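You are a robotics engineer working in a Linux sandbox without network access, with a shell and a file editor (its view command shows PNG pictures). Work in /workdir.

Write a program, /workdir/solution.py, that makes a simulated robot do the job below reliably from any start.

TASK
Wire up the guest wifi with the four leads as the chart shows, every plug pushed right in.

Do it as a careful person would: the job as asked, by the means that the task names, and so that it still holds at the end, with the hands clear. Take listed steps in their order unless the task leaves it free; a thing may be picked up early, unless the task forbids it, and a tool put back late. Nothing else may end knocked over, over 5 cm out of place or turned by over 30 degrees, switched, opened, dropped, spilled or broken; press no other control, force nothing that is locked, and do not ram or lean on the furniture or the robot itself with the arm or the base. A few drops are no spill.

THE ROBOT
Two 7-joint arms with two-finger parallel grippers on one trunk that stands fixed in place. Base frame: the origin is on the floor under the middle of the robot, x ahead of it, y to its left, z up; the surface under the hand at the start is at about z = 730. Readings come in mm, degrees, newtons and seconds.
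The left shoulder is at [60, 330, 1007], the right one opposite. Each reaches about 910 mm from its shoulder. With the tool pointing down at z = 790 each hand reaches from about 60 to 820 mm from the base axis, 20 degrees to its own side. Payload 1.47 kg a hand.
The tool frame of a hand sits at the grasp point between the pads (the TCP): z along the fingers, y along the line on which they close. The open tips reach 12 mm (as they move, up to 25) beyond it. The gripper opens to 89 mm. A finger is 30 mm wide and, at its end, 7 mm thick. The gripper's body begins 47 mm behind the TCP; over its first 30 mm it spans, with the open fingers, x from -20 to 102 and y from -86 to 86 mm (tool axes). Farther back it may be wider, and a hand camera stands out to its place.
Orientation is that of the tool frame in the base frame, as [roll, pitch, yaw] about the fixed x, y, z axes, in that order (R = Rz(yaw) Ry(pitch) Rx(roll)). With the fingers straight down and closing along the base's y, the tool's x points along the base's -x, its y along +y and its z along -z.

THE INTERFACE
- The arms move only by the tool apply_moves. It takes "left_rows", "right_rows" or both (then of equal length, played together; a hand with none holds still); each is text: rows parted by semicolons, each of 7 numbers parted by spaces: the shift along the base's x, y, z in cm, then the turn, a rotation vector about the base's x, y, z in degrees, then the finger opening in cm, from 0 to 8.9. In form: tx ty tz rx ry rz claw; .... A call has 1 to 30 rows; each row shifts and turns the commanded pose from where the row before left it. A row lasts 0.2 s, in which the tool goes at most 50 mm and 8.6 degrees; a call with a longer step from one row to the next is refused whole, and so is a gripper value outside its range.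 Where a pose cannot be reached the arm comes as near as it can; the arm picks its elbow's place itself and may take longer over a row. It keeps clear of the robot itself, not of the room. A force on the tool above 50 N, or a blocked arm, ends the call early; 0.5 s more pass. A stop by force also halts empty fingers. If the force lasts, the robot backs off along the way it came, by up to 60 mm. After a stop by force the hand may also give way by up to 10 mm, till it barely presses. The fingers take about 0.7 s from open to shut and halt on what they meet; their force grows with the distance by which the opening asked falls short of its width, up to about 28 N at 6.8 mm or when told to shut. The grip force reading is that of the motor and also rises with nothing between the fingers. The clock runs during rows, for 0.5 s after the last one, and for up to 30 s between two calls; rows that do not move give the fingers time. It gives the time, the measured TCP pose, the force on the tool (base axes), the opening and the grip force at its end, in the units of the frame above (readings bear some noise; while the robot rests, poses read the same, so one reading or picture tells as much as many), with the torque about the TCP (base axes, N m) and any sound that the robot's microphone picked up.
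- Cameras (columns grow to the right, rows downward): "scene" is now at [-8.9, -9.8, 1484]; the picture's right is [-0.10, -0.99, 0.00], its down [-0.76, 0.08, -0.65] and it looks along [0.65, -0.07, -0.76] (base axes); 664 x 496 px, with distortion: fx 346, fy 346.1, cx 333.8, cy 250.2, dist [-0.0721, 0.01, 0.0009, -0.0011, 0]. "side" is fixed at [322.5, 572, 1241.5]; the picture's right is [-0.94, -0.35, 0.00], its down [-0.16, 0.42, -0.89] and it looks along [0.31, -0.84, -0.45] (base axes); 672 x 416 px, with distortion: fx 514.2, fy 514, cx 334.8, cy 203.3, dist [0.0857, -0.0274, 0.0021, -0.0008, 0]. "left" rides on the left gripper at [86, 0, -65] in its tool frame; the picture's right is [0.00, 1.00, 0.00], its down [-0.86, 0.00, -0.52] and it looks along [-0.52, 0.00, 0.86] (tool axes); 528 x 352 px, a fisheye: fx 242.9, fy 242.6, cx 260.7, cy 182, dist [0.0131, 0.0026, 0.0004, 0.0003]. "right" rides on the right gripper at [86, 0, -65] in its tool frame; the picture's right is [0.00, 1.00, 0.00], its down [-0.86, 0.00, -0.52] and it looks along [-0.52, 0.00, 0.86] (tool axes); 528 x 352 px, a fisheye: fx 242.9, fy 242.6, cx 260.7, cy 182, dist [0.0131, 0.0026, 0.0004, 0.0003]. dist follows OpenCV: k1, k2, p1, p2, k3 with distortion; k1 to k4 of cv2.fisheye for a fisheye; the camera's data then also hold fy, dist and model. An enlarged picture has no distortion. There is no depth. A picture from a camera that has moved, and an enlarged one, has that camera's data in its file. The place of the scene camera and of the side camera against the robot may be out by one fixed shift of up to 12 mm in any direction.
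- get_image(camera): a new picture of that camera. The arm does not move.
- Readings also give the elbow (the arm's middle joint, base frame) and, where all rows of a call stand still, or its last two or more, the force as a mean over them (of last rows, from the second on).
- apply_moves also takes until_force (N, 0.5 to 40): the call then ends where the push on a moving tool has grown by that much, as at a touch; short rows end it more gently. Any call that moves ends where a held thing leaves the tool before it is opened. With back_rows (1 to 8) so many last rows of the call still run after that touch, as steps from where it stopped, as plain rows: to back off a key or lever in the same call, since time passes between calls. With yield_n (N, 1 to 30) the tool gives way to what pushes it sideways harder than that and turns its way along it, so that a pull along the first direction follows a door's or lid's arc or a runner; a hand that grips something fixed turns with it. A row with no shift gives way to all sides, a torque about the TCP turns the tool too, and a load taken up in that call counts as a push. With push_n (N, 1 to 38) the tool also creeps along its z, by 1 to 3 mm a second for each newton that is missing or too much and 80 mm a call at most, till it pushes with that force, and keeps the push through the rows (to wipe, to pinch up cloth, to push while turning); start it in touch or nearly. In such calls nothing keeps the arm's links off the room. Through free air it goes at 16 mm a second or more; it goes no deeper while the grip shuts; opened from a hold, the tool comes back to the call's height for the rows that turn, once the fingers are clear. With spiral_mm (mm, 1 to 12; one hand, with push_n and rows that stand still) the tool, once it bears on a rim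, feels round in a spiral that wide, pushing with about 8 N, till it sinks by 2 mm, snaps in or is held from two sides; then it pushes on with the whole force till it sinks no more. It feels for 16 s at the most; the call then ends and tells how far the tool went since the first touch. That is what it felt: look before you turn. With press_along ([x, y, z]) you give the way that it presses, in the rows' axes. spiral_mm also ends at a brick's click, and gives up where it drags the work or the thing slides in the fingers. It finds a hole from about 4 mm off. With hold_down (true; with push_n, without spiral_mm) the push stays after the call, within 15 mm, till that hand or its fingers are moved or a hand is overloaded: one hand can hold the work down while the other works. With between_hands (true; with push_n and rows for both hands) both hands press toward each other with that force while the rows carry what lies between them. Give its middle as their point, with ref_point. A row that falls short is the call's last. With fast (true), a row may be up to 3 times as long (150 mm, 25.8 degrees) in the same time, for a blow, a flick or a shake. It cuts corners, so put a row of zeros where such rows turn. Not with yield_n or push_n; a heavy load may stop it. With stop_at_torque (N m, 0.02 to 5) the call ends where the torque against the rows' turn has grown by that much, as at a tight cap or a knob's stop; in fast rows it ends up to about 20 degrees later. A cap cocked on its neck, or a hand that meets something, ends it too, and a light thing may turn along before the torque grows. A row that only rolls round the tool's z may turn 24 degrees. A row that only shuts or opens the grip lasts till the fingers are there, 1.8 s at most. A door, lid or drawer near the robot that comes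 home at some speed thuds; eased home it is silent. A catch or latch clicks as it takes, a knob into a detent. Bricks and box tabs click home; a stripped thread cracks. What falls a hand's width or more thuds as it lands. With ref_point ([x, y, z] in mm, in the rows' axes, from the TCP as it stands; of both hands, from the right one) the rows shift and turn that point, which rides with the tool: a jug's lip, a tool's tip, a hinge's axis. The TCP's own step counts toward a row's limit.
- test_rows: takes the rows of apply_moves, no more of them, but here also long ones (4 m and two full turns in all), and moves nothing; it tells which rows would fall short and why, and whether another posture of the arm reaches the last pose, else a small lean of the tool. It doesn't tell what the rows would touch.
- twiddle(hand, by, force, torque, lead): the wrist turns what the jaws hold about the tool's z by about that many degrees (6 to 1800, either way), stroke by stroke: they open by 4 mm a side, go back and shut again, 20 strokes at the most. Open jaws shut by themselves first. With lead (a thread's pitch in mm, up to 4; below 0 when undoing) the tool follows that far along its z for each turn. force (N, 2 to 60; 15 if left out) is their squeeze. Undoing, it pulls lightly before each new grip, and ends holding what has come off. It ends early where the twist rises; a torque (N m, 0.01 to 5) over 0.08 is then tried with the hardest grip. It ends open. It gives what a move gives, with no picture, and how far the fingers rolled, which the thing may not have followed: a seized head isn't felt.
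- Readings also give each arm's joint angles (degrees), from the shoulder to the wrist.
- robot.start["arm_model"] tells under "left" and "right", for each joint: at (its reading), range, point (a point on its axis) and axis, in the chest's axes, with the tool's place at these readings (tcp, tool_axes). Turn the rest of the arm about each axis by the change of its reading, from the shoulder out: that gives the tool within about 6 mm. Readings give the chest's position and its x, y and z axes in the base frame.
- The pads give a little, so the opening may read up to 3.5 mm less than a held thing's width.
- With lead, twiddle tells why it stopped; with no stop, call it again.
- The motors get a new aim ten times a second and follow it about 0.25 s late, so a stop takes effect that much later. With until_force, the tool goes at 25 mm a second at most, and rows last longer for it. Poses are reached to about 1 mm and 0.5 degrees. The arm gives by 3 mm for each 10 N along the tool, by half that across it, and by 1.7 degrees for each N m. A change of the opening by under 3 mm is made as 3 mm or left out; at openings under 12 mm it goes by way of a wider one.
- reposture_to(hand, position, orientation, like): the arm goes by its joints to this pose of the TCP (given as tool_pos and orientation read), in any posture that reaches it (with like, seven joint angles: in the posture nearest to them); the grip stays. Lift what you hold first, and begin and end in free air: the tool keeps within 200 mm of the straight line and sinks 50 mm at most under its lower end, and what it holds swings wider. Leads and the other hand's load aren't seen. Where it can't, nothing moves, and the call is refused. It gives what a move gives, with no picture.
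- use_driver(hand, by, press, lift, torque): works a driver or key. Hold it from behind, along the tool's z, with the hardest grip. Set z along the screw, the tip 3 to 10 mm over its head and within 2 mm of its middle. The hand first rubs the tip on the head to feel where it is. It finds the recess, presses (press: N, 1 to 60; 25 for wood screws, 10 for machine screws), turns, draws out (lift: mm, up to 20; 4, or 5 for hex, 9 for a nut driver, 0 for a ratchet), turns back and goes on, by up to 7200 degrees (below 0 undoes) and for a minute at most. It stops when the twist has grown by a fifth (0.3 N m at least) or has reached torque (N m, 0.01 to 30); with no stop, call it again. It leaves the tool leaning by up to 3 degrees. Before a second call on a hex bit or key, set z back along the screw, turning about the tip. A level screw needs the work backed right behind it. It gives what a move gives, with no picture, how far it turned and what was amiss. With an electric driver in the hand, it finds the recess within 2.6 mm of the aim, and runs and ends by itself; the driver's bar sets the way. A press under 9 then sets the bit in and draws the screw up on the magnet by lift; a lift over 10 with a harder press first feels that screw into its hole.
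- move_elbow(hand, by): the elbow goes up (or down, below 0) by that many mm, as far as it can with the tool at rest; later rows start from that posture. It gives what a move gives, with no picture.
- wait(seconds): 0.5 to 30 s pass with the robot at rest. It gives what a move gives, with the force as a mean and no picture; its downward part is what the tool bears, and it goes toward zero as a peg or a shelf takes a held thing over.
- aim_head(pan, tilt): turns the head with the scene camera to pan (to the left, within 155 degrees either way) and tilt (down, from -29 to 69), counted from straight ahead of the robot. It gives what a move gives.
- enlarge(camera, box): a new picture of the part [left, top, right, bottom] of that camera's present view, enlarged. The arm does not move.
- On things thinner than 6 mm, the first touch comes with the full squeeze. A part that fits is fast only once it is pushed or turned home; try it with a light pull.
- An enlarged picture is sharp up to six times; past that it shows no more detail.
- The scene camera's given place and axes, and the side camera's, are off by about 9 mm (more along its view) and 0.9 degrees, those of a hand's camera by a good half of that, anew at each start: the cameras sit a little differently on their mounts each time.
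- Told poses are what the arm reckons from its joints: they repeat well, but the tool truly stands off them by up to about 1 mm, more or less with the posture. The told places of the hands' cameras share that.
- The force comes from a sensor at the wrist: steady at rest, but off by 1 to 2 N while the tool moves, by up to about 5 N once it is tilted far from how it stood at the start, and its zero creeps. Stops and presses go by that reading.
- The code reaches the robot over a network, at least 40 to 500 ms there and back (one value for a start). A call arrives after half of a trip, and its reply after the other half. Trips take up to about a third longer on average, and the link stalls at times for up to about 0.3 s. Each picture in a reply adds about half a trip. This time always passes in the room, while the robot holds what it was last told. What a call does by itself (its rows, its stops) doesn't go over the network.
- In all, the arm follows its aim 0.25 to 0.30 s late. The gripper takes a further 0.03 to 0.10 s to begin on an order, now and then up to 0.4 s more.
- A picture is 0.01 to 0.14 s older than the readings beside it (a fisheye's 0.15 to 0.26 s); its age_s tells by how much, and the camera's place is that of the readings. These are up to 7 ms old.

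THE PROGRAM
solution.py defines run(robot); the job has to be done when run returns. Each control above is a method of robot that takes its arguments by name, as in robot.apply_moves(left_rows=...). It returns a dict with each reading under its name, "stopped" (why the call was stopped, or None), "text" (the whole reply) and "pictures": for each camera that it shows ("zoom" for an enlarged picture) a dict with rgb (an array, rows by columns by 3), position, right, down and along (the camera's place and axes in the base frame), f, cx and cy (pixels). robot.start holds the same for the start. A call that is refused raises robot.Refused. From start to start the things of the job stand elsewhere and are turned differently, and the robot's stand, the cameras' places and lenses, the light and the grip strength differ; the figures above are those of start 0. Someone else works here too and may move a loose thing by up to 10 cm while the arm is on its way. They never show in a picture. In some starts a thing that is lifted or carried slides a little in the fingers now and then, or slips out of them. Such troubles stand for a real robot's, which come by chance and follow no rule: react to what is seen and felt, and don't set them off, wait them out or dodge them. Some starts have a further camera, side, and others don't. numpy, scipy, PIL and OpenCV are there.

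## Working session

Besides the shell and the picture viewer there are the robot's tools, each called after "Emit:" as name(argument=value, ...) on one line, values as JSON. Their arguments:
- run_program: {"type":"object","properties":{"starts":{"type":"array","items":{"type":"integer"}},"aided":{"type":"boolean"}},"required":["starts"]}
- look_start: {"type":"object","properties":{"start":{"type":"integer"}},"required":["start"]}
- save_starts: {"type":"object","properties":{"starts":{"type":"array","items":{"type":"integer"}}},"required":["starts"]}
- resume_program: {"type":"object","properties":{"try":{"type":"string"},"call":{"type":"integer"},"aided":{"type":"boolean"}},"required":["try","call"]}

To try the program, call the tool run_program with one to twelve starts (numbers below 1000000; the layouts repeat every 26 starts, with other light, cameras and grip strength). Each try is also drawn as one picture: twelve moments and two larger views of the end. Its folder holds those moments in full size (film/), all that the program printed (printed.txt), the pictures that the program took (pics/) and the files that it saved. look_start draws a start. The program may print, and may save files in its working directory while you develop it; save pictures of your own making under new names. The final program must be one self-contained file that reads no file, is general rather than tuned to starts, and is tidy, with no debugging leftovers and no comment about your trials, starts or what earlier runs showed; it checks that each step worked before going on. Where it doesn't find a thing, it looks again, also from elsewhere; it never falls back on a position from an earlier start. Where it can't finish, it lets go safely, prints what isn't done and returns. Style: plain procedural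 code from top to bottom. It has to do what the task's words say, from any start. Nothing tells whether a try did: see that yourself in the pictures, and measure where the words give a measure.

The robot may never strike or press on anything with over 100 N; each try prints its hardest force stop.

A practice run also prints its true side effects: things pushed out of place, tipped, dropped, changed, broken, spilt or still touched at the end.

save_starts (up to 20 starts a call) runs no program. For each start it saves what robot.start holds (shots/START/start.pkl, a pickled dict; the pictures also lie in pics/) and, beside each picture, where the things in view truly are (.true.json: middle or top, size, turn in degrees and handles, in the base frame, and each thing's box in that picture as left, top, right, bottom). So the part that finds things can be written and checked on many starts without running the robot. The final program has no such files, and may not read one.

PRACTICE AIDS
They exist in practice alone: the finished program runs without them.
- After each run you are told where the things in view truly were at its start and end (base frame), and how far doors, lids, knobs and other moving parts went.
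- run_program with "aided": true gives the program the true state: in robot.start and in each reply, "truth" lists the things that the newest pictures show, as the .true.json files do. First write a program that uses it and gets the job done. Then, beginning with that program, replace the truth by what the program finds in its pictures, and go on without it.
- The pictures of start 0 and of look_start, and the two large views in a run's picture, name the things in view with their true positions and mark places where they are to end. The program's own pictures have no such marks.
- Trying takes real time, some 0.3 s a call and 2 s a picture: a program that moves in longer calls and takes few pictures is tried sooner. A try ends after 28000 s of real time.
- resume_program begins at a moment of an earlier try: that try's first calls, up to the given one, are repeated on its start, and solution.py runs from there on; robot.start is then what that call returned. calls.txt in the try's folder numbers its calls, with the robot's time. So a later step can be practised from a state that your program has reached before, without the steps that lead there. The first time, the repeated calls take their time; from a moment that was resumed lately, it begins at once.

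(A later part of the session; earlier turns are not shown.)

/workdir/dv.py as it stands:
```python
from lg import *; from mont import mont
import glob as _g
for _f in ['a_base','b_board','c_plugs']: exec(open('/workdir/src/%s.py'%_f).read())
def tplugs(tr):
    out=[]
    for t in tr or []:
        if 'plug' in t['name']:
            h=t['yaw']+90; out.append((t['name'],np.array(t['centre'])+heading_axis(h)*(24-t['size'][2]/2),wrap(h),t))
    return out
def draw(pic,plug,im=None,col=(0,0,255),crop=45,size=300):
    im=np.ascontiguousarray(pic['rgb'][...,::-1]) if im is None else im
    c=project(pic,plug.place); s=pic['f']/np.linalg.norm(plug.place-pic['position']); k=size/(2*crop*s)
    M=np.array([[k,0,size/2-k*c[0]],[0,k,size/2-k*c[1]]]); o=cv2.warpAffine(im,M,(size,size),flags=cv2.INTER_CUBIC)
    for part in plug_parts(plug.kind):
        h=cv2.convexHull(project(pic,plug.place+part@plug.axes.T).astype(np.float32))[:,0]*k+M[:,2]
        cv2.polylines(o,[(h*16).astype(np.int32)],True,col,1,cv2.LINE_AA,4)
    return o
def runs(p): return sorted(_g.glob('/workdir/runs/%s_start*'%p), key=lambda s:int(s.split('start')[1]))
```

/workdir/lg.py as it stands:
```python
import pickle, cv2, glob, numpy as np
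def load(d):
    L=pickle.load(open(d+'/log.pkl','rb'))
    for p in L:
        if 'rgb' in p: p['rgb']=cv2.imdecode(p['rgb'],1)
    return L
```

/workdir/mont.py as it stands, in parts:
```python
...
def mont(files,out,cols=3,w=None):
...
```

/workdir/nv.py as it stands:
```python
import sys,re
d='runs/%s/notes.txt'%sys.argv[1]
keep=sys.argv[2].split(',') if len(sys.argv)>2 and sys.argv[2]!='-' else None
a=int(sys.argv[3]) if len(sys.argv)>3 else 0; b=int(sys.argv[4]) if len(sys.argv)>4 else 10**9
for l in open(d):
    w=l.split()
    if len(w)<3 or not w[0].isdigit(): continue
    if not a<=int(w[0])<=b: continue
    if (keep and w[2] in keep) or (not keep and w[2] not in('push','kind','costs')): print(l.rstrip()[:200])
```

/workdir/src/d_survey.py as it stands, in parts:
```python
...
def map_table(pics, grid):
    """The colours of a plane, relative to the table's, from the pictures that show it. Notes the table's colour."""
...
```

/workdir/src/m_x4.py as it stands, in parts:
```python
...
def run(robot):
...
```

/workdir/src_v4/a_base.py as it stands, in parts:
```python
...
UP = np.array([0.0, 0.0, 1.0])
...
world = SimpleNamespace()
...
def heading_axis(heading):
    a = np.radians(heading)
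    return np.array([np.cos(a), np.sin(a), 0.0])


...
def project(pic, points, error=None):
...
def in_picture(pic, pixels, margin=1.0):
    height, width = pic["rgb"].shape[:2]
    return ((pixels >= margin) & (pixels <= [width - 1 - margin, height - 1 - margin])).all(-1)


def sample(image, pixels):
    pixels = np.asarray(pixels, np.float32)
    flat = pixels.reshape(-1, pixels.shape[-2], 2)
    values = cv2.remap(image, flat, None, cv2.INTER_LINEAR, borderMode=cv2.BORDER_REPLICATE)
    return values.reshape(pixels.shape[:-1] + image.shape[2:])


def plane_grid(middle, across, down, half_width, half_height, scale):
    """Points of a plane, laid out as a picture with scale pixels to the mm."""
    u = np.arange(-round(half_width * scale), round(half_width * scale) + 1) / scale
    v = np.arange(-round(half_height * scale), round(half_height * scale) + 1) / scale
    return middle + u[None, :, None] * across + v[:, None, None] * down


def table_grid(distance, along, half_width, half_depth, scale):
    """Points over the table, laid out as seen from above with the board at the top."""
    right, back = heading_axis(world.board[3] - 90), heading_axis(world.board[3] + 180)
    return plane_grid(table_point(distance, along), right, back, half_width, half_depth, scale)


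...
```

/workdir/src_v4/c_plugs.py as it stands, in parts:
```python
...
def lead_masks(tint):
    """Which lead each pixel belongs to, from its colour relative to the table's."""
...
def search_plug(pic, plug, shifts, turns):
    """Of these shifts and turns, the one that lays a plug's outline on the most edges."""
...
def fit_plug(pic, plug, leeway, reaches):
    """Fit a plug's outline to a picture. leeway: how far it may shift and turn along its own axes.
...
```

Emit:
run_program(starts=[46,47,49,51,52,56,59,60], aided=true)

```text
start 46: the program ran to its end; ended at 1024 s after 513 calls; force stops 0; side effects: none; picture: runs/022_start46/film.png
truly, at the start (base frame, mm): blue lead middle [445.0, 37.0, 733.0]; blue network plug middle [481.0, 186.0, 737.0], turned -14.0 degrees; blue network plug middle [406.0, -112.0, 737.0], turned 166.0 degrees; black lead middle [583.0, -43.0, 733.0]; black round plug middle [584.0, 104.0, 737.0], turned 2.0 degrees; black round plug middle [578.0, -190.0, 737.0], turned 179.0 degrees; white lead middle [540.0, -112.0, 733.0]; white usb plug middle [569.0, 31.0, 737.0], turned -11.0 degrees; white small usb plug middle [506.0, -253.0, 737.0], turned 167.0 degrees; yellow lead middle [612.0, -24.0, 733.0]; yellow network plug middle [600.0, 210.0, 737.0], turned 2.0 degrees; yellow network plug middle [619.0, -257.0, 737.0], turned -178.0 degrees; short pale slat middle [590.0, 311.0, 740.0], turned -1.0 degrees; short red slat middle [600.0, 357.0, 740.0], turned 0.0 degrees; short pale slat middle [595.0, 403.0, 740.0], turned 1.0 degrees
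truly, at the end (base frame, mm): blue lead middle [568.0, 142.0, 765.0]; blue network plug middle [653.0, 182.0, 776.0], turned -90.0 degrees; blue network plug middle [653.0, 105.0, 776.0], turned -90.0 degrees; black lead middle [570.0, -47.0, 765.0]; black round plug middle [651.0, -15.0, 776.0], turned -90.0 degrees; black round plug middle [651.0, -78.0, 776.0], turned -90.0 degrees; white lead middle [571.0, -187.0, 766.0]; white usb plug middle [650.0, -156.0, 776.0], turned -90.0 degrees; white small usb plug middle [649.0, -224.0, 776.0], turned -90.0 degrees; yellow lead middle [556.0, -121.0, 751.0]; yellow network plug middle [652.0, 25.0, 776.0], turned -90.0 degrees; yellow network plug middle [652.0, -268.0, 776.0], turned -90.0 degrees; short red slat middle [478.0, 520.0, 740.0], turned -90.0 degrees; short pale slat middle [595.0, 403.0, 740.0], turned 1.0 degrees; short red slat middle [600.0, 357.0, 740.0], turned 0.0 degrees; short pale slat middle [590.0, 311.0, 740.0], turned -1.0 degrees
All four leads are plugged in.

start 47: the program ran to its end; ended at 834 s after 483 calls; force stops 0; side effects: none; picture: runs/022_start47/film.png
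truly, at the start (base frame, mm): blue lead middle [506.0, 75.0, 733.0]; blue network plug middle [491.0, 228.0, 737.0], turned 5.0 degrees; blue network plug middle [519.0, -78.0, 737.0], turned -175.0 degrees; black lead middle [601.0, 47.0, 733.0]; black round plug middle [614.0, 193.0, 737.0], turned -3.0 degrees; black round plug middle [582.0, -99.0, 737.0], turned 174.0 degrees; white lead middle [567.0, -60.0, 733.0]; white usb plug middle [591.0, 85.0, 737.0], turned -10.0 degrees; white small usb plug middle [549.0, -204.0, 737.0], turned 176.0 degrees; yellow lead middle [632.0, -3.0, 733.0]; yellow network plug middle [671.0, 228.0, 737.0], turned -10.0 degrees; yellow network plug middle [590.0, -232.0, 737.0], turned 170.0 degrees; short pale slat middle [640.0, 361.0, 740.0], turned -1.0 degrees
truly, at the end (base frame, mm): blue lead middle [621.0, 188.0, 766.0]; blue network plug middle [703.0, 232.0, 776.0], turned -90.0 degrees; blue network plug middle [703.0, 155.0, 776.0], turned -90.0 degrees; black lead middle [620.0, 3.0, 766.0]; black round plug middle [701.0, 35.0, 776.0], turned -90.0 degrees; black round plug middle [701.0, -28.0, 776.0], turned -90.0 degrees; white lead middle [621.0, -137.0, 766.0]; white usb plug middle [700.0, -106.0, 776.0], turned -90.0 degrees; white small usb plug middle [699.0, -174.0, 776.0], turned -90.0 degrees; yellow lead middle [606.0, -72.0, 751.0]; yellow network plug middle [703.0, 75.0, 776.0], turned -90.0 degrees; yellow network plug middle [702.0, -218.0, 776.0], turned -90.0 degrees; short red slat middle [528.0, 570.0, 740.0], turned -90.0 degrees; short pale slat middle [640.0, 361.0, 740.0], turned -1.0 degrees; short red slat middle [650.0, 407.0, 740.0], turned 0.0 degrees; short pale slat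 middle [645.0, 453.0, 740.0], turned 1.0 degrees
All four leads are plugged in.

start 49: the program ran to its end; ended at 916 s after 558 calls; force stops 0; side effects: none; picture: runs/022_start49/film.png
truly, at the start (base frame, mm): blue lead middle [436.0, 47.0, 733.0]; blue network plug middle [493.0, 189.0, 737.0], turned -22.0 degrees; blue network plug middle [376.0, -95.0, 737.0], turned 158.0 degrees; black lead middle [496.0, -52.0, 733.0]; black round plug middle [525.0, 92.0, 737.0], turned -12.0 degrees; black round plug middle [465.0, -196.0, 737.0], turned 168.0 degrees; white lead middle [538.0, -141.0, 733.0]; white usb plug middle [545.0, 5.0, 737.0], turned -3.0 degrees; white small usb plug middle [529.0, -286.0, 737.0], turned 177.0 degrees; yellow lead middle [587.0, 8.0, 733.0]; yellow network plug middle [572.0, 241.0, 737.0], turned 3.0 degrees; yellow network plug middle [598.0, -225.0, 737.0], turned -177.0 degrees; short pale slat middle [590.0, 311.0, 740.0], turned -1.0 degrees; short red slat middle [600.0, 357.0, 740.0], turned 0.0 degrees; short pale slat middle [595.0, 403.0, 740.0], turned 1.0 degrees
truly, at the end (base frame, mm): blue lead middle [568.0, 143.0, 765.0]; blue network plug middle [653.0, 182.0, 776.0], turned -90.0 degrees; blue network plug middle [653.0, 105.0, 776.0], turned -90.0 degrees; black lead middle [571.0, -43.0, 766.0]; black round plug middle [651.0, -15.0, 776.0], turned -90.0 degrees; black round plug middle [651.0, -78.0, 776.0], turned -90.0 degrees; white lead middle [571.0, -187.0, 766.0]; white usb plug middle [650.0, -156.0, 776.0], turned -90.0 degrees; white small usb plug middle [649.0, -224.0, 776.0], turned -90.0 degrees; yellow lead middle [556.0, -121.0, 751.0];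 yellow network plug middle [652.0, 25.0, 776.0], turned -90.0 degrees; yellow network plug middle [652.0, -268.0, 776.0], turned -90.0 degrees; short red slat middle [478.0, 520.0, 740.0], turned -90.0 degrees; short pale slat middle [595.0, 403.0, 740.0], turned 1.0 degrees; short red slat middle [600.0, 357.0, 740.0], turned 0.0 degrees; short pale slat middle [590.0, 311.0, 740.0], turned -1.0 degrees
All four leads are plugged in.

start 51: the program ran to its end; ended at 987 s after 572 calls; force stops 0; side effects: none; picture: runs/022_start51/film.png
truly, at the start (base frame, mm): blue lead middle [523.0, 94.0, 733.0]; blue network plug middle [566.0, 242.0, 737.0], turned -17.0 degrees; blue network plug middle [477.0, -52.0, 737.0], turned 163.0 degrees; black lead middle [546.0, -49.0, 733.0]; black round plug middle [576.0, 95.0, 737.0], turned -12.0 degrees; black round plug middle [512.0, -192.0, 737.0], turned 168.0 degrees; white lead middle [618.0, -69.0, 735.0]; white usb plug middle [680.0, 63.0, 737.0], turned -32.0 degrees; white small usb plug middle [580.0, -208.0, 737.0], turned 172.0 degrees; yellow lead middle [624.0, 20.0, 733.0]; yellow network plug middle [620.0, 254.0, 737.0], turned 0.0 degrees; yellow network plug middle [626.0, -213.0, 737.0], turned -179.0 degrees; short pale slat middle [640.0, 361.0, 740.0], turned -1.0 degrees
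truly, at the end (base frame, mm): blue lead middle [618.0, 193.0, 765.0]; blue network plug middle [702.0, 232.0, 776.0], turned -90.0 degrees; blue network plug middle [702.0, 155.0, 776.0], turned -90.0 degrees; black lead middle [620.0, 3.0, 765.0]; black round plug middle [700.0, 35.0, 775.0], turned -90.0 degrees; black round plug middle [701.0, -28.0, 776.0], turned -90.0 degrees; white lead middle [621.0, -137.0, 763.0]; white usb plug middle [700.0, -106.0, 775.0], turned -90.0 degrees; white small usb plug middle [699.0, -174.0, 776.0], turned -90.0 degrees; yellow lead middle [606.0, -71.0, 751.0]; yellow network plug middle [702.0, 75.0, 776.0], turned -90.0 degrees; yellow network plug middle [702.0, -218.0, 776.0], turned -90.0 degrees; short red slat middle [528.0, 570.0, 740.0], turned -90.0 degrees; short pale slat middle [640.0, 361.0, 740.0], turned -1.0 degrees; short red slat middle [650.0, 407.0, 740.0], turned 0.0 degrees; short pale slat middle [645.0, 453.0, 740.0], turned 1.0 degrees
All four leads are plugged in.

start 52: the program ran to its end; ended at 1314 s after 715 calls; force stops 0; side effects: none; picture: runs/022_start52/film.png
truly, at the start (base frame, mm): blue lead middle [458.0, -95.0, 733.0]; blue network plug middle [423.0, 53.0, 737.0], turned 20.0 degrees; blue network plug middle [460.0, -247.0, 737.0], turned 176.0 degrees; black lead middle [568.0, -149.0, 733.0]; black round plug middle [547.0, -4.0, 737.0], turned 3.0 degrees; black round plug middle [582.0, -295.0, 737.0], turned -179.0 degrees; white lead middle [649.0, -83.0, 735.0]; white usb plug middle [608.0, 58.0, 737.0], turned 14.0 degrees; white small usb plug middle [675.0, -225.0, 737.0], turned -176.0 degrees; yellow lead middle [631.0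, -108.0, 733.0]; yellow network plug middle [657.0, 121.0, 737.0], turned 9.0 degrees; yellow network plug middle [588.0, -336.0, 737.0], turned 172.0 degrees; short pale slat middle [640.0, 261.0, 740.0], turned -1.0 degrees; short red slat middle [650.0, 307.0, 740.0], turned 0.0 degrees; short pale slat middle [645.0, 353.0, 740.0], turned 1.0 degrees
truly, at the end (base frame, mm): blue lead middle [618.0, 92.0, 765.0]; blue network plug middle [703.0, 132.0, 776.0], turned -90.0 degrees; blue network plug middle [702.0, 55.0, 776.0], turned -90.0 degrees; black lead middle [621.0, -93.0, 763.0]; black round plug middle [700.0, -65.0, 775.0], turned -90.0 degrees; black round plug middle [701.0, -128.0, 776.0], turned -90.0 degrees; white lead middle [621.0, -237.0, 766.0]; white usb plug middle [700.0, -206.0, 776.0], turned -90.0 degrees; white small usb plug middle [699.0, -274.0, 776.0], turned -90.0 degrees; yellow lead middle [606.0, -172.0, 751.0]; yellow network plug middle [702.0, -25.0, 776.0], turned -90.0 degrees; yellow network plug middle [702.0, -318.0, 775.0], turned -90.0 degrees; short red slat middle [528.0, 470.0, 740.0], turned -90.0 degrees; short pale slat middle [645.0, 353.0, 740.0], turned 1.0 degrees; pot stand frame middle [650.0, 490.0, 740.0], turned -90.0 degrees; short red slat middle [650.0, 307.0, 740.0], turned 0.0 degrees
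All four leads are plugged in.

start 56: the program ran to its end; ended at 1134 s after 547 calls; force stops 0; side effects: none; picture: runs/022_start56/film.png
truly, at the start (base frame, mm): blue lead middle [518.0, 99.0, 733.0]; blue network plug middle [551.0, 249.0, 737.0], turned -13.0 degrees; blue network plug middle [482.0, -50.0, 737.0], turned 167.0 degrees; black lead middle [558.0, -21.0, 733.0]; black round plug middle [589.0, 123.0, 737.0], turned -13.0 degrees; black round plug middle [524.0, -163.0, 737.0], turned 167.0 degrees; white lead middle [593.0, -123.0, 733.0]; white usb plug middle [577.0, 21.0, 739.0], turned 11.0 degrees; white small usb plug middle [587.0, -268.0, 737.0], turned 174.0 degrees; yellow lead middle [622.0, 19.0, 733.0]; yellow network plug middle [596.0, 251.0, 737.0], turned 6.0 degrees; yellow network plug middle [643.0, -214.0, 737.0], turned -174.0 degrees; short pale slat middle [640.0, 311.0, 740.0], turned -1.0 degrees; short red slat middle [650.0, 357.0, 740.0], turned 0.0 degrees; short pale slat middle [645.0, 403.0, 740.0], turned 1.0 degrees
truly, at the end (base frame, mm): blue lead middle [618.0, 143.0, 765.0]; blue network plug middle [703.0, 182.0, 776.0], turned -90.0 degrees; blue network plug middle [703.0, 105.0, 776.0], turned -90.0 degrees; black lead middle [621.0, -43.0, 764.0]; black round plug middle [701.0, -15.0, 776.0], turned -90.0 degrees; black round plug middle [700.0, -78.0, 775.0], turned -90.0 degrees; white lead middle [621.0, -187.0, 763.0]; white usb plug middle [700.0, -156.0, 775.0], turned -90.0 degrees; white small usb plug middle [699.0, -224.0, 776.0], turned -90.0 degrees; yellow lead middle [606.0, -121.0, 751.0]; yellow network plug middle [702.0, 25.0, 776.0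], turned -90.0 degrees; yellow network plug middle [702.0, -268.0, 776.0], turned -90.0 degrees; short red slat middle [528.0, 520.0, 740.0], turned -90.0 degrees; short pale slat middle [645.0, 403.0, 740.0], turned 1.0 degrees; short red slat middle [650.0, 357.0, 740.0], turned 0.0 degrees; short pale slat middle [640.0, 311.0, 740.0], turned -1.0 degrees
All four leads are plugged in.

start 59: the program ran to its end; ended at 2065 s after 1193 calls; force stops 0; side effects: none; picture: runs/022_start59/film.png
truly, at the start (base frame, mm): blue lead middle [473.0, 127.0, 734.0]; blue network plug middle [446.0, 279.0, 737.0], turned 9.0 degrees; blue network plug middle [498.0, -24.0, 737.0], turned -169.0 degrees; black lead middle [479.0, -4.0, 733.0]; black round plug middle [503.0, 141.0, 737.0], turned -10.0 degrees; black round plug middle [453.0, -148.0, 737.0], turned 170.0 degrees; white lead middle [554.0, -93.0, 737.0]; white usb plug middle [569.0, 49.0, 738.0], turned 46.0 degrees; white small usb plug middle [595.0, -228.0, 738.0], turned -161.0 degrees; yellow lead middle [570.0, -67.0, 733.0]; yellow network plug middle [607.0, 164.0, 737.0], turned -9.0 degrees; yellow network plug middle [531.0, -297.0, 737.0], turned 174.0 degrees; short pale slat middle [590.0, 311.0, 740.0], turned -1.0 degrees
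truly, at the end (base frame, mm): blue lead middle [568.0, 142.0, 767.0]; blue network plug middle [653.0, 182.0, 776.0], turned -90.0 degrees; blue network plug middle [652.0, 105.0, 777.0], turned -90.0 degrees; black lead middle [571.0, -43.0, 766.0]; black round plug middle [651.0, -15.0, 776.0], turned -90.0 degrees; black round plug middle [651.0, -78.0, 776.0], turned -90.0 degrees; white lead middle [559.0, -193.0, 752.0]; white usb plug middle [650.0, -156.0, 777.0], turned -89.0 degrees; white small usb plug middle [610.0, -277.0, 739.0], turned -121.0 degrees; yellow lead middle [560.0, -129.0, 749.0]; yellow network plug middle [652.0, 25.0, 776.0], turned -90.0 degrees; yellow network plug middle [652.0, -268.0, 776.0], turned -90.0 degrees; short red slat middle [478.0, 520.0, 740.0], turned -90.0 degrees; short pale slat middle [595.0, 403.0, 740.0], turned 1.0 degrees; short red slat middle [600.0, 357.0, 740.0], turned 0.0 degrees; short pale slat middle [590.0, 311.0, 740.0], turned -1.0 degrees
Not done: white lead in TV TUNER POWER

start 60: the program ran to its end; ended at 942 s after 536 calls; force stops 0; side effects: none; picture: runs/022_start60/film.png
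truly, at the start (base frame, mm): blue lead middle [475.0, 29.0, 733.0]; blue network plug middle [449.0, 180.0, 737.0], turned 9.0 degrees; blue network plug middle [498.0, -123.0, 737.0], turned -171.0 degrees; black lead middle [548.0, -61.0, 735.0]; black round plug middle [589.0, 78.0, 737.0], turned -26.0 degrees; black round plug middle [532.0, -207.0, 737.0], turned 177.0 degrees; white lead middle [554.0, -199.0, 734.0]; white usb plug middle [575.0, -54.0, 737.0], turned -10.0 degrees; white small usb plug middle [531.0, -343.0, 737.0], turned 171.0 degrees; yellow lead middle [560.0, -73.0, 733.0]; yellow network plug middle [531.0, 159.0, 737.0], turned 5.0 degrees; yellow network plug middle [584.0, -305.0, 737.0], turned -173.0 degrees; short pale slat middle [590.0, 261.0, 740.0], turned -1.0 degrees; short red slat middle [600.0, 307.0, 740.0], turned 0.0 degrees; short pale slat middle [595.0, 353.0, 740.0], turned 1.0 degrees
truly, at the end (base frame, mm): blue lead middle [568.0, 92.0, 765.0]; blue network plug middle [653.0, 132.0, 776.0], turned -90.0 degrees; blue network plug middle [653.0, 55.0, 776.0], turned -90.0 degrees; black lead middle [571.0, -93.0, 766.0]; black round plug middle [651.0, -65.0, 776.0], turned -90.0 degrees; black round plug middle [651.0, -128.0, 776.0], turned -90.0 degrees; white lead middle [570.0, -240.0, 766.0]; white usb plug middle [650.0, -206.0, 776.0], turned -90.0 degrees; white small usb plug middle [649.0, -274.0, 776.0], turned -90.0 degrees; yellow lead middle [556.0, -171.0, 751.0]; yellow network plug middle [652.0, -25.0, 776.0], turned -90.0 degrees; yellow network plug middle [652.0, -318.0, 776.0], turned -90.0 degrees; short red slat middle [478.0, 470.0, 740.0], turned -90.0 degrees; short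 pale slat middle [595.0, 353.0, 740.0], turned 1.0 degrees; pot stand frame middle [600.0, 490.0, 740.0], turned -90.0 degrees; short red slat middle [600.0, 307.0, 740.0], turned 0.0 degrees
All four leads are plugged in.
```

```bash
cd /workdir && python3 an.py 022 | cut -c1-1500
```

```text
start46 cal 5.40  l0a r1a r8a r7a r5a[T9] l4a[T3] r5a l3drag[c17.6] r9drag[c17.6] r9I l3I r4I l5I r8I r7I l0I l1I
    gap -1.9..0.4 share in>=0.54 out<=0.26  F<=26
start47 cal 7.00  l0a l1a r8a l7a r5a l4a r9I l3I l4I r5I r8I r7I l0I l1I[NOTE DROP 18 18 0.00@421] l1tug[c3.3] l1I
    gap -1.3..0.6 share in>=0.49 out<=0.16  F<=21
start49 cal 7.90  l0a r1a r5a l4a r8a r7a[NOTE DROP 3 6 0.00@149] l7a r9I l3I[NOTE DROP 7 11 0.00@231] r3I[NOTE DROP 2 8 0.00@253] l3drag[c16.8] l3a l3I r8I r7I r5I r4I l0I l1I
    gap -1.7..0.8 share in>=0.45 out<=0.26  F<=22
start51 cal 9.20  l0a r1a l4a r5a[NOTE DROP 2 4 0.00@106] l5a r8a r7a r9I[rim] l3I[NOTE DROP 3 11 0.00@240] l3I[NOTE DROP 6 10 0.00@261] r3drag[c16.8] l3a r3I r8I r7I l4I l5I l0I l1I
    gap -0.4..1.7 share in>=0.52 out<=0.22  F<=29
start52 cal 3.90  r0a r1a r4a r5a r7a r8drag[c17.6] r8a[T3] r9I[NOTE DROP 11 13 0.00@186] l3drag[c17.6] l3a r9I[NOTE DROP 2 12 0.00@250] r9drag[c17.6] r9a l3tug[c3.2] l3a r9I[NOTE DROP 3 13 0.00@355] r8I l3a r9a r7I l9tug[c1.9] r3I r5I r4I l0I l1I r9I
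    gap -1.0..1.2 share in>=0.54 out<=0.19  F<=28
start56 cal 5.30  l1a[NOTE DROP 3 5 0.00@39] l0a r1a r5a l4tug[c3.3] r4a[NOTE DROP 3 5 0.00@145] l4a r8a r7a r9I l3I[NOTE DROP 12 12 0.00@269] r3I r8I r7I r5I r4I l0I[rim][rim][rim] l1I
    gap -1.8..1.4 share in>=0.39 out<=0.20  F<=23
start59 cal 7.00  l0a r1a[T4] r5a l4a r9a r8drag[c13.9] r7a[c13.9] r8a[insp 0.96 0.00 0.39@180] r8tug[c2.7] r7a[insp 0.95 0.62 0.67@205][c13.9] r8a[insp 0.89 0.20 0.72@227][c13.9][dn14][dn13] r9I[NOTE DROP 16 16 0.00@264] l3drag[c17.3] l3a r9I[NOTE DROP 10 12 0.00@330] l3a r9drag[c17.3] l3tug[c3.1] r9a r9I r3I r7tumble r7I r8I[NOTE DROP 19 19 0.00@572][NOTE handsurvey {'blue': 2, 'black': 2, 'yellow': 2, 'white': 1}@580] r5I[NOTE handsurvey {'blue': 2, 'black': 2, 'yellow': 2, 'white': 1}@623] r4I[NOTE handsurvey {'blue': 2, 'yellow': 2, 'black': 2, 'white': 1}@665] l0I[NOTE handsurvey {'blue': 2, 'yellow': 2, 'black': 2, 'white': 1}@709] l1I[rim][NOTE handsurvey {'blue': 2, 'yellow': 2, 'black': 2, 'white': 1}@762] l8tug[c2.4][NOTE handsurvey {'blue': 2, 'yellow': 2, 'black': 2, 'white': 1}@788] l8tug[c2.4][NOTE handsurvey {'blue': 2, 'yellow': 2, 'black': 2, 'white': 1}@814] r8tug[c2.4][NOTE handsurvey {'blue': 2, 'yellow': 2, 'black': 2, 'white': 1}@839] l8tug[c3.7][NOTE handsurvey {'blue': 2, 'yellow': 2, 'black': 2, 'white': 1}@865] r8tug[c2.7][NOTE handsurvey {'blue': 2, 'yellow': 2, 'black': 2, 'white': 1}@890] l8tug[c2.4][NOTE handsurvey {'blue': 2, 'yellow': 2, 'black': 2, 'white': 1}@916] r8tug[c3.7][NOTE handsurvey {'blue': 2, 'yellow': 2, 'black': 2, 'white': 1}@940] l8tug[c3.7][NOTE handsurvey {'blue': 2, 'yellow': 2, 'black': 2, 'white': 1}@964] l8tug[c3.7][NOTE handsurvey {'blue': 2, 'yellow': 2, 'black': 2, 'white': 1}@990] r8tug[c3.1][NOTE handsurvey {'blue':
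    gap -2.4..1.1 share in>=0.41 out<=0.24  F<=24
start60 cal 6.40  l0a r1a r5a r4a[T4] r8a r7a[T4] r9I r3I[NOTE DROP 6 12 0.00@208] l3I r8I[NOTE DROP 5 13 0.00@269] r8a r7I r8I r5I r4I[NOTE DROP 15 18 0.00@417] l4I l0I l1I
    gap -1.6..0.6 share in>=0.41 out<=0.25  F<=22
```

```bash
cd /workdir && grep -n "CHOSE" runs/022_start59/notes.txt | awk -F: '{print $2}' | awk '{printf "%s:%s%s ",$1,$6,substr($7,1,3)}'; cat > sv.py <<'E'
# montage of top-down maps of the surveys of a run:  sv.py run[:n,n,n] ...  (the last survey at or before each n)
from dv import *
import sys
def maps(d,sel=None):
    L=load('runs/'+d); S=[p for p in L if 'survey' in p['tags'] and p['camera']=='scene']; ims=[]
    P=list(zip(S[::2],S[1::2]))
    if sel: P=[[x for x in P if x[1]['n']<=n][-1] for n in sel]
    for a,b in P:
        world.mount=a['mount']; world.board=a['board']
        grid = table_grid(160, 20, 340, 190, 1.2)
        top=np.zeros(grid.shape,np.uint8)
        for p in (a,b):
            px=project(p,grid); m=in_picture(p,px); top[m]=sample(p['rgb'],px)[m]
        im=np.ascontiguousarray(top[...,::-1]); cv2.putText(im,d[4:]+' %d'%b['n'],(5,440),0,.8,(0,0,255),2); ims.append(im)
    return ims
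ims=[]
for a in sys.argv[1:]:
    d,*s=a.split(':'); ims+=maps(d,[int(x) for x in s[0].split(',')] if s else None)
mont(ims,'v/a.png',3 if len(ims)>4 else 2,600 if len(ims)>4 else 800)
E
python3 sv.py 022_start59:112,135,180,205,227,255,510,560,585,770,840,1150
```

```text
27:0asi 47:1asi 69:5asi 91:4asi 113:9asi 135:8dra 157:7asi 178:8asi 185:8tug 203:7asi 225:8asi 251:9ins 273:3dra 295:3asi 317:9ins 339:3asi 361:9dra 382:3tug 402:9asi 424:9ins 462:3ins 498:7tum 521:7ins 560:8ins 587:5ins 630:4ins 672:0ins 716:1ins 769:8tug 795:8tug 821:8tug 846:8tug 872:8tug 897:8tug 923:8tug 947:8tug 971:8tug 997:8tug 1023:8tug 1049:8tug 1075:8tug 1101:8tug 1126:8tug 1152:8tug 1178:8tug 
```

View /workdir/v/a.png

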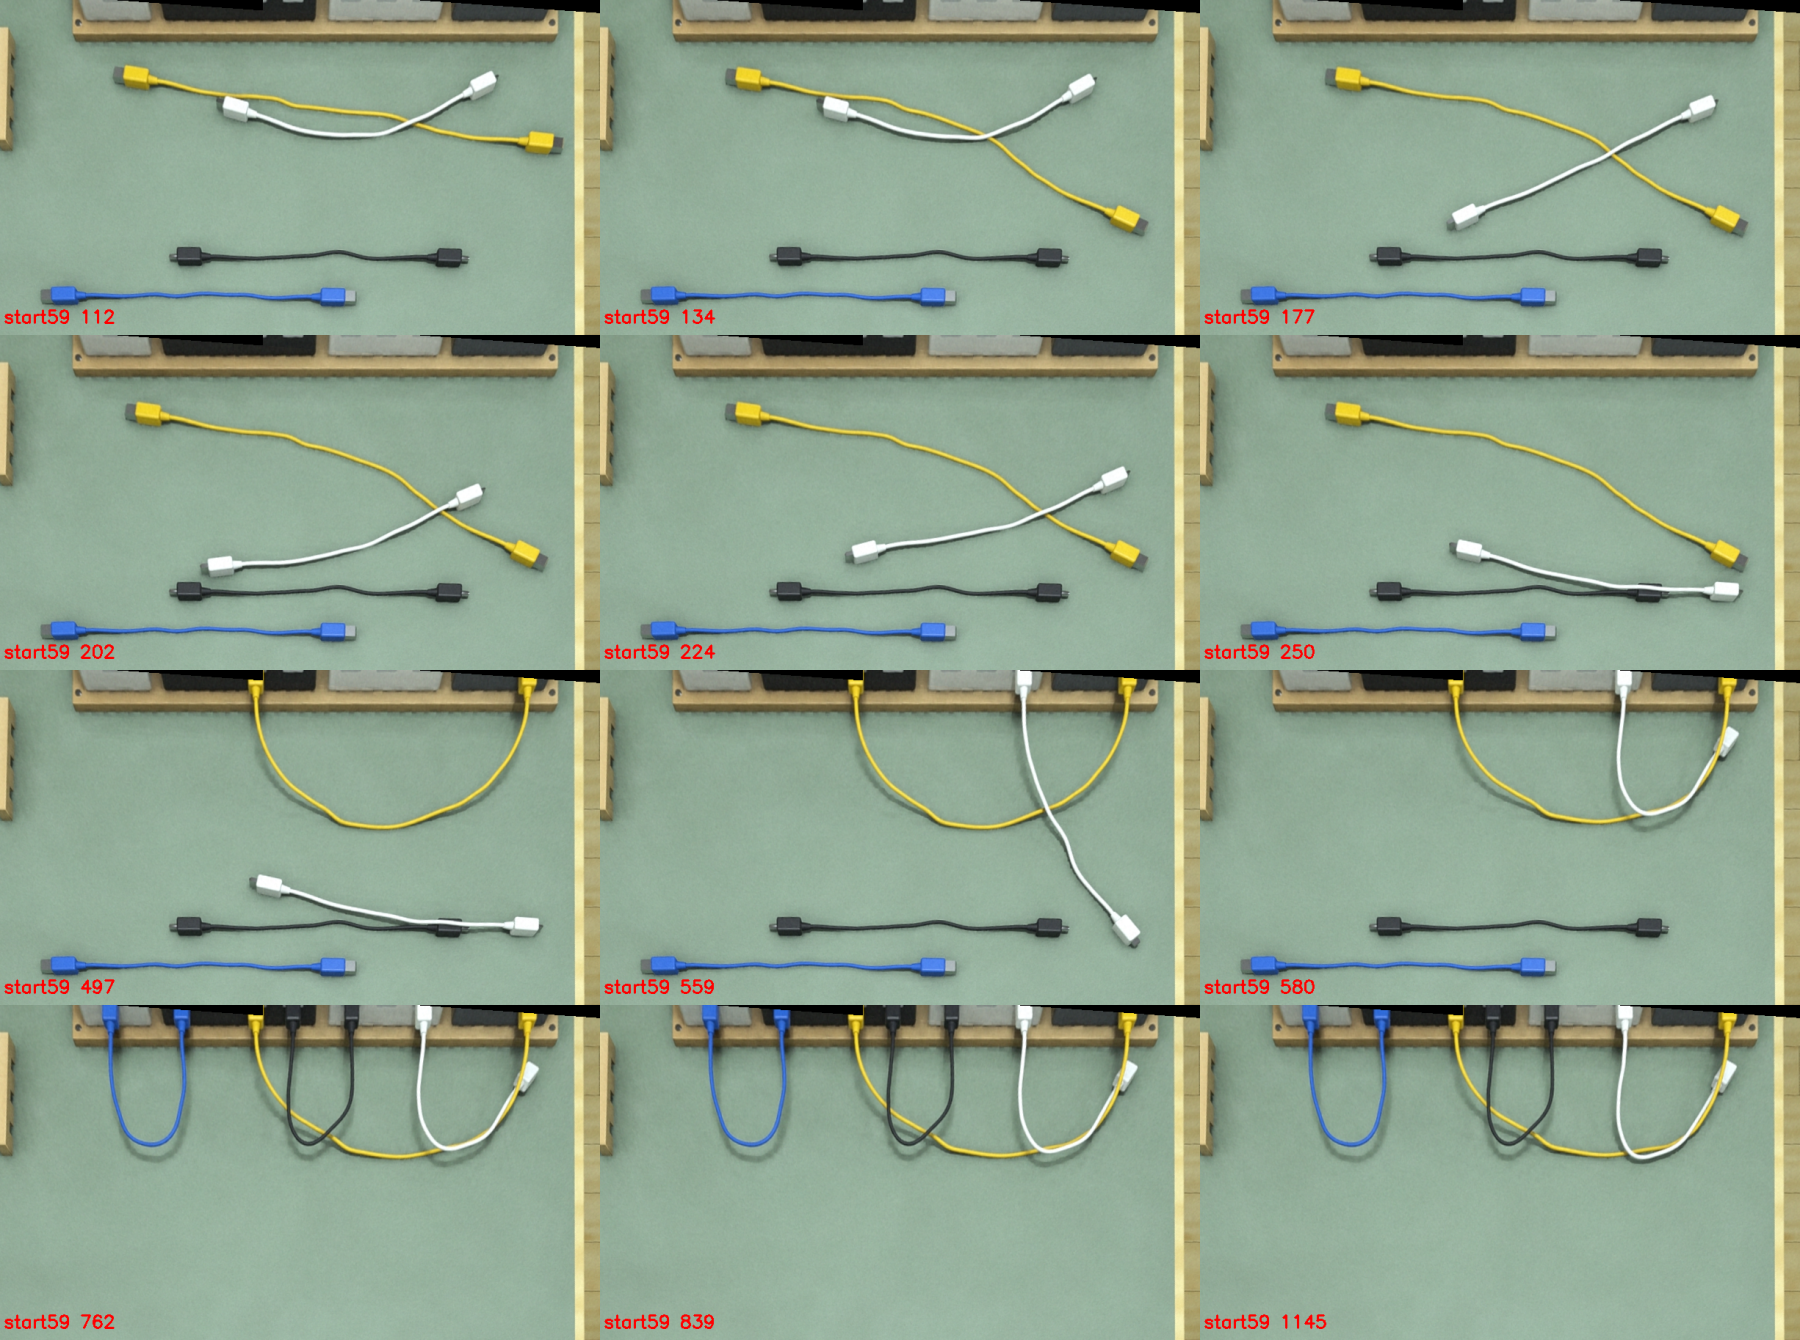

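```bash
cd /workdir && python3 - <<'E'
from dv import *
exec(open('src/d_survey.py').read())
L=load('runs/022_start59'); ims=[]
for p in L:
    if 'inspect' in p['tags'] and p['n'] in (137,159,180,205,227,500):
        world.mount=p['mount']; world.board=p['board']; plug=SimpleNamespace(**p['note']['plug'])
        grid = plane_grid(plug.place, plug.axes[:, 1], plug.axes[:, 0], 55, 55, 1); map_table([p], grid)
        shifts = plane_grid(np.zeros(3), heading_axis(0), heading_axis(90), 14, 14, 1).reshape(-1, 3)
        near = search_plug(p, plug, shifts, np.arange(-12, 13, 4)[:, None] * UP)
        f, share = fit_plug(p, near, [5, 5, 0.3, 2, 1, 15], [3, 2, 1.5, 1])
        top=map_table([p],plane_grid(f.place,f.axes[:,0],-f.axes[:,1],40,40,1)); m=lead_masks(top)[plug.lead]
        im=np.clip(top[...,::-1]*120,0,255).astype(np.uint8); im2=im.copy(); im2[m]=(0,0,255)
        ims.append(np.vstack([draw(p,f,size=243),cv2.resize(im2,None,fx=3,fy=3,interpolation=0)]))
        print(p['n'],np.log(top[40,[15,20,30,40,60]]+.02).round(2).tolist())
mont(ims,'v/a.png',6)
E
python3 nv.py 022_start59 - 769 790 | grep -v gap | cut -c1-150; grep -n "stopped\|force" runs/022_start59/calls.txt | sed -n 1,3p
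```

```text
137 [[0.2800000011920929, 0.1599999964237213, 0.23999999463558197], [0.3400000035762787, 0.2199999988079071, 0.3100000023841858], [0.5199999809265137, 0.4000000059604645, 0.5199999809265137], [0.6299999952316284, 0.5099999904632568, 0.6200000047683716], [-0.05000000074505806, -0.18000000715255737, -0.09000000357627869]]
159 [[0.5199999809265137, 0.41999998688697815, 0.5299999713897705], [0.5699999928474426, 0.46000000834465027, 0.5799999833106995], [0.6399999856948853, 0.5199999809265137, 0.6800000071525574], [0.6399999856948853, 0.5299999713897705, 0.6800000071525574], [0.5099999904632568, 0.4099999964237213, 0.550000011920929]]
180 [[0.3499999940395355, 0.23000000417232513, 0.30000001192092896], [0.4000000059604645, 0.2800000011920929, 0.3499999940395355], [0.6399999856948853, 0.5400000214576721, 0.6499999761581421], [0.7599999904632568, 0.6600000262260437, 0.7699999809265137], [0.07999999821186066, 0.09000000357627869, 0.09000000357627869]]
205 [[0.5199999809265137, 0.4099999964237213, 0.5099999904632568], [0.5699999928474426, 0.46000000834465027, 0.5600000023841858], [0.6499999761581421, 0.5299999713897705, 0.6499999761581421], [0.6399999856948853, 0.5299999713897705, 0.6499999761581421], [0.6399999856948853, 0.5199999809265137, 0.6600000262260437]]
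227 [[0.3499999940395355, 0.2199999988079071, 0.30000001192092896], [0.3700000047683716, 0.25, 0.33000001311302185], [0.6100000143051147, 0.5, 0.6100000143051147], [0.7200000286102295, 0.6100000143051147, 0.7300000190734863], [-0.029999999329447746, -0.12999999523162842, -0.07000000029802322]]
500 [[0.4699999988079071, 0.3700000047683716, 0.47999998927116394], [0.5299999713897705, 0.4300000071525574, 0.5400000214576721], [0.550000011920929, 0.4399999976158142, 0.5799999833106995], [0.550000011920929, 0.4399999976158142, 0.5799999833106995], [0.550000011920929, 0.4300000071525574, 0.5799999833106995]]
769 1349 CHOSE left white 8 tug 2.47 15 0 0 [161.1 -117.2] 2.47
776 1366 touch [-0.1 -0.0 -1.2] [-0.1 -0.4 0.5]
778 1368 closed 2.40
788 1382 NOTE handsurvey {'blue': 2, 'yellow': 2, 'black': 2, 'white': 1}
```

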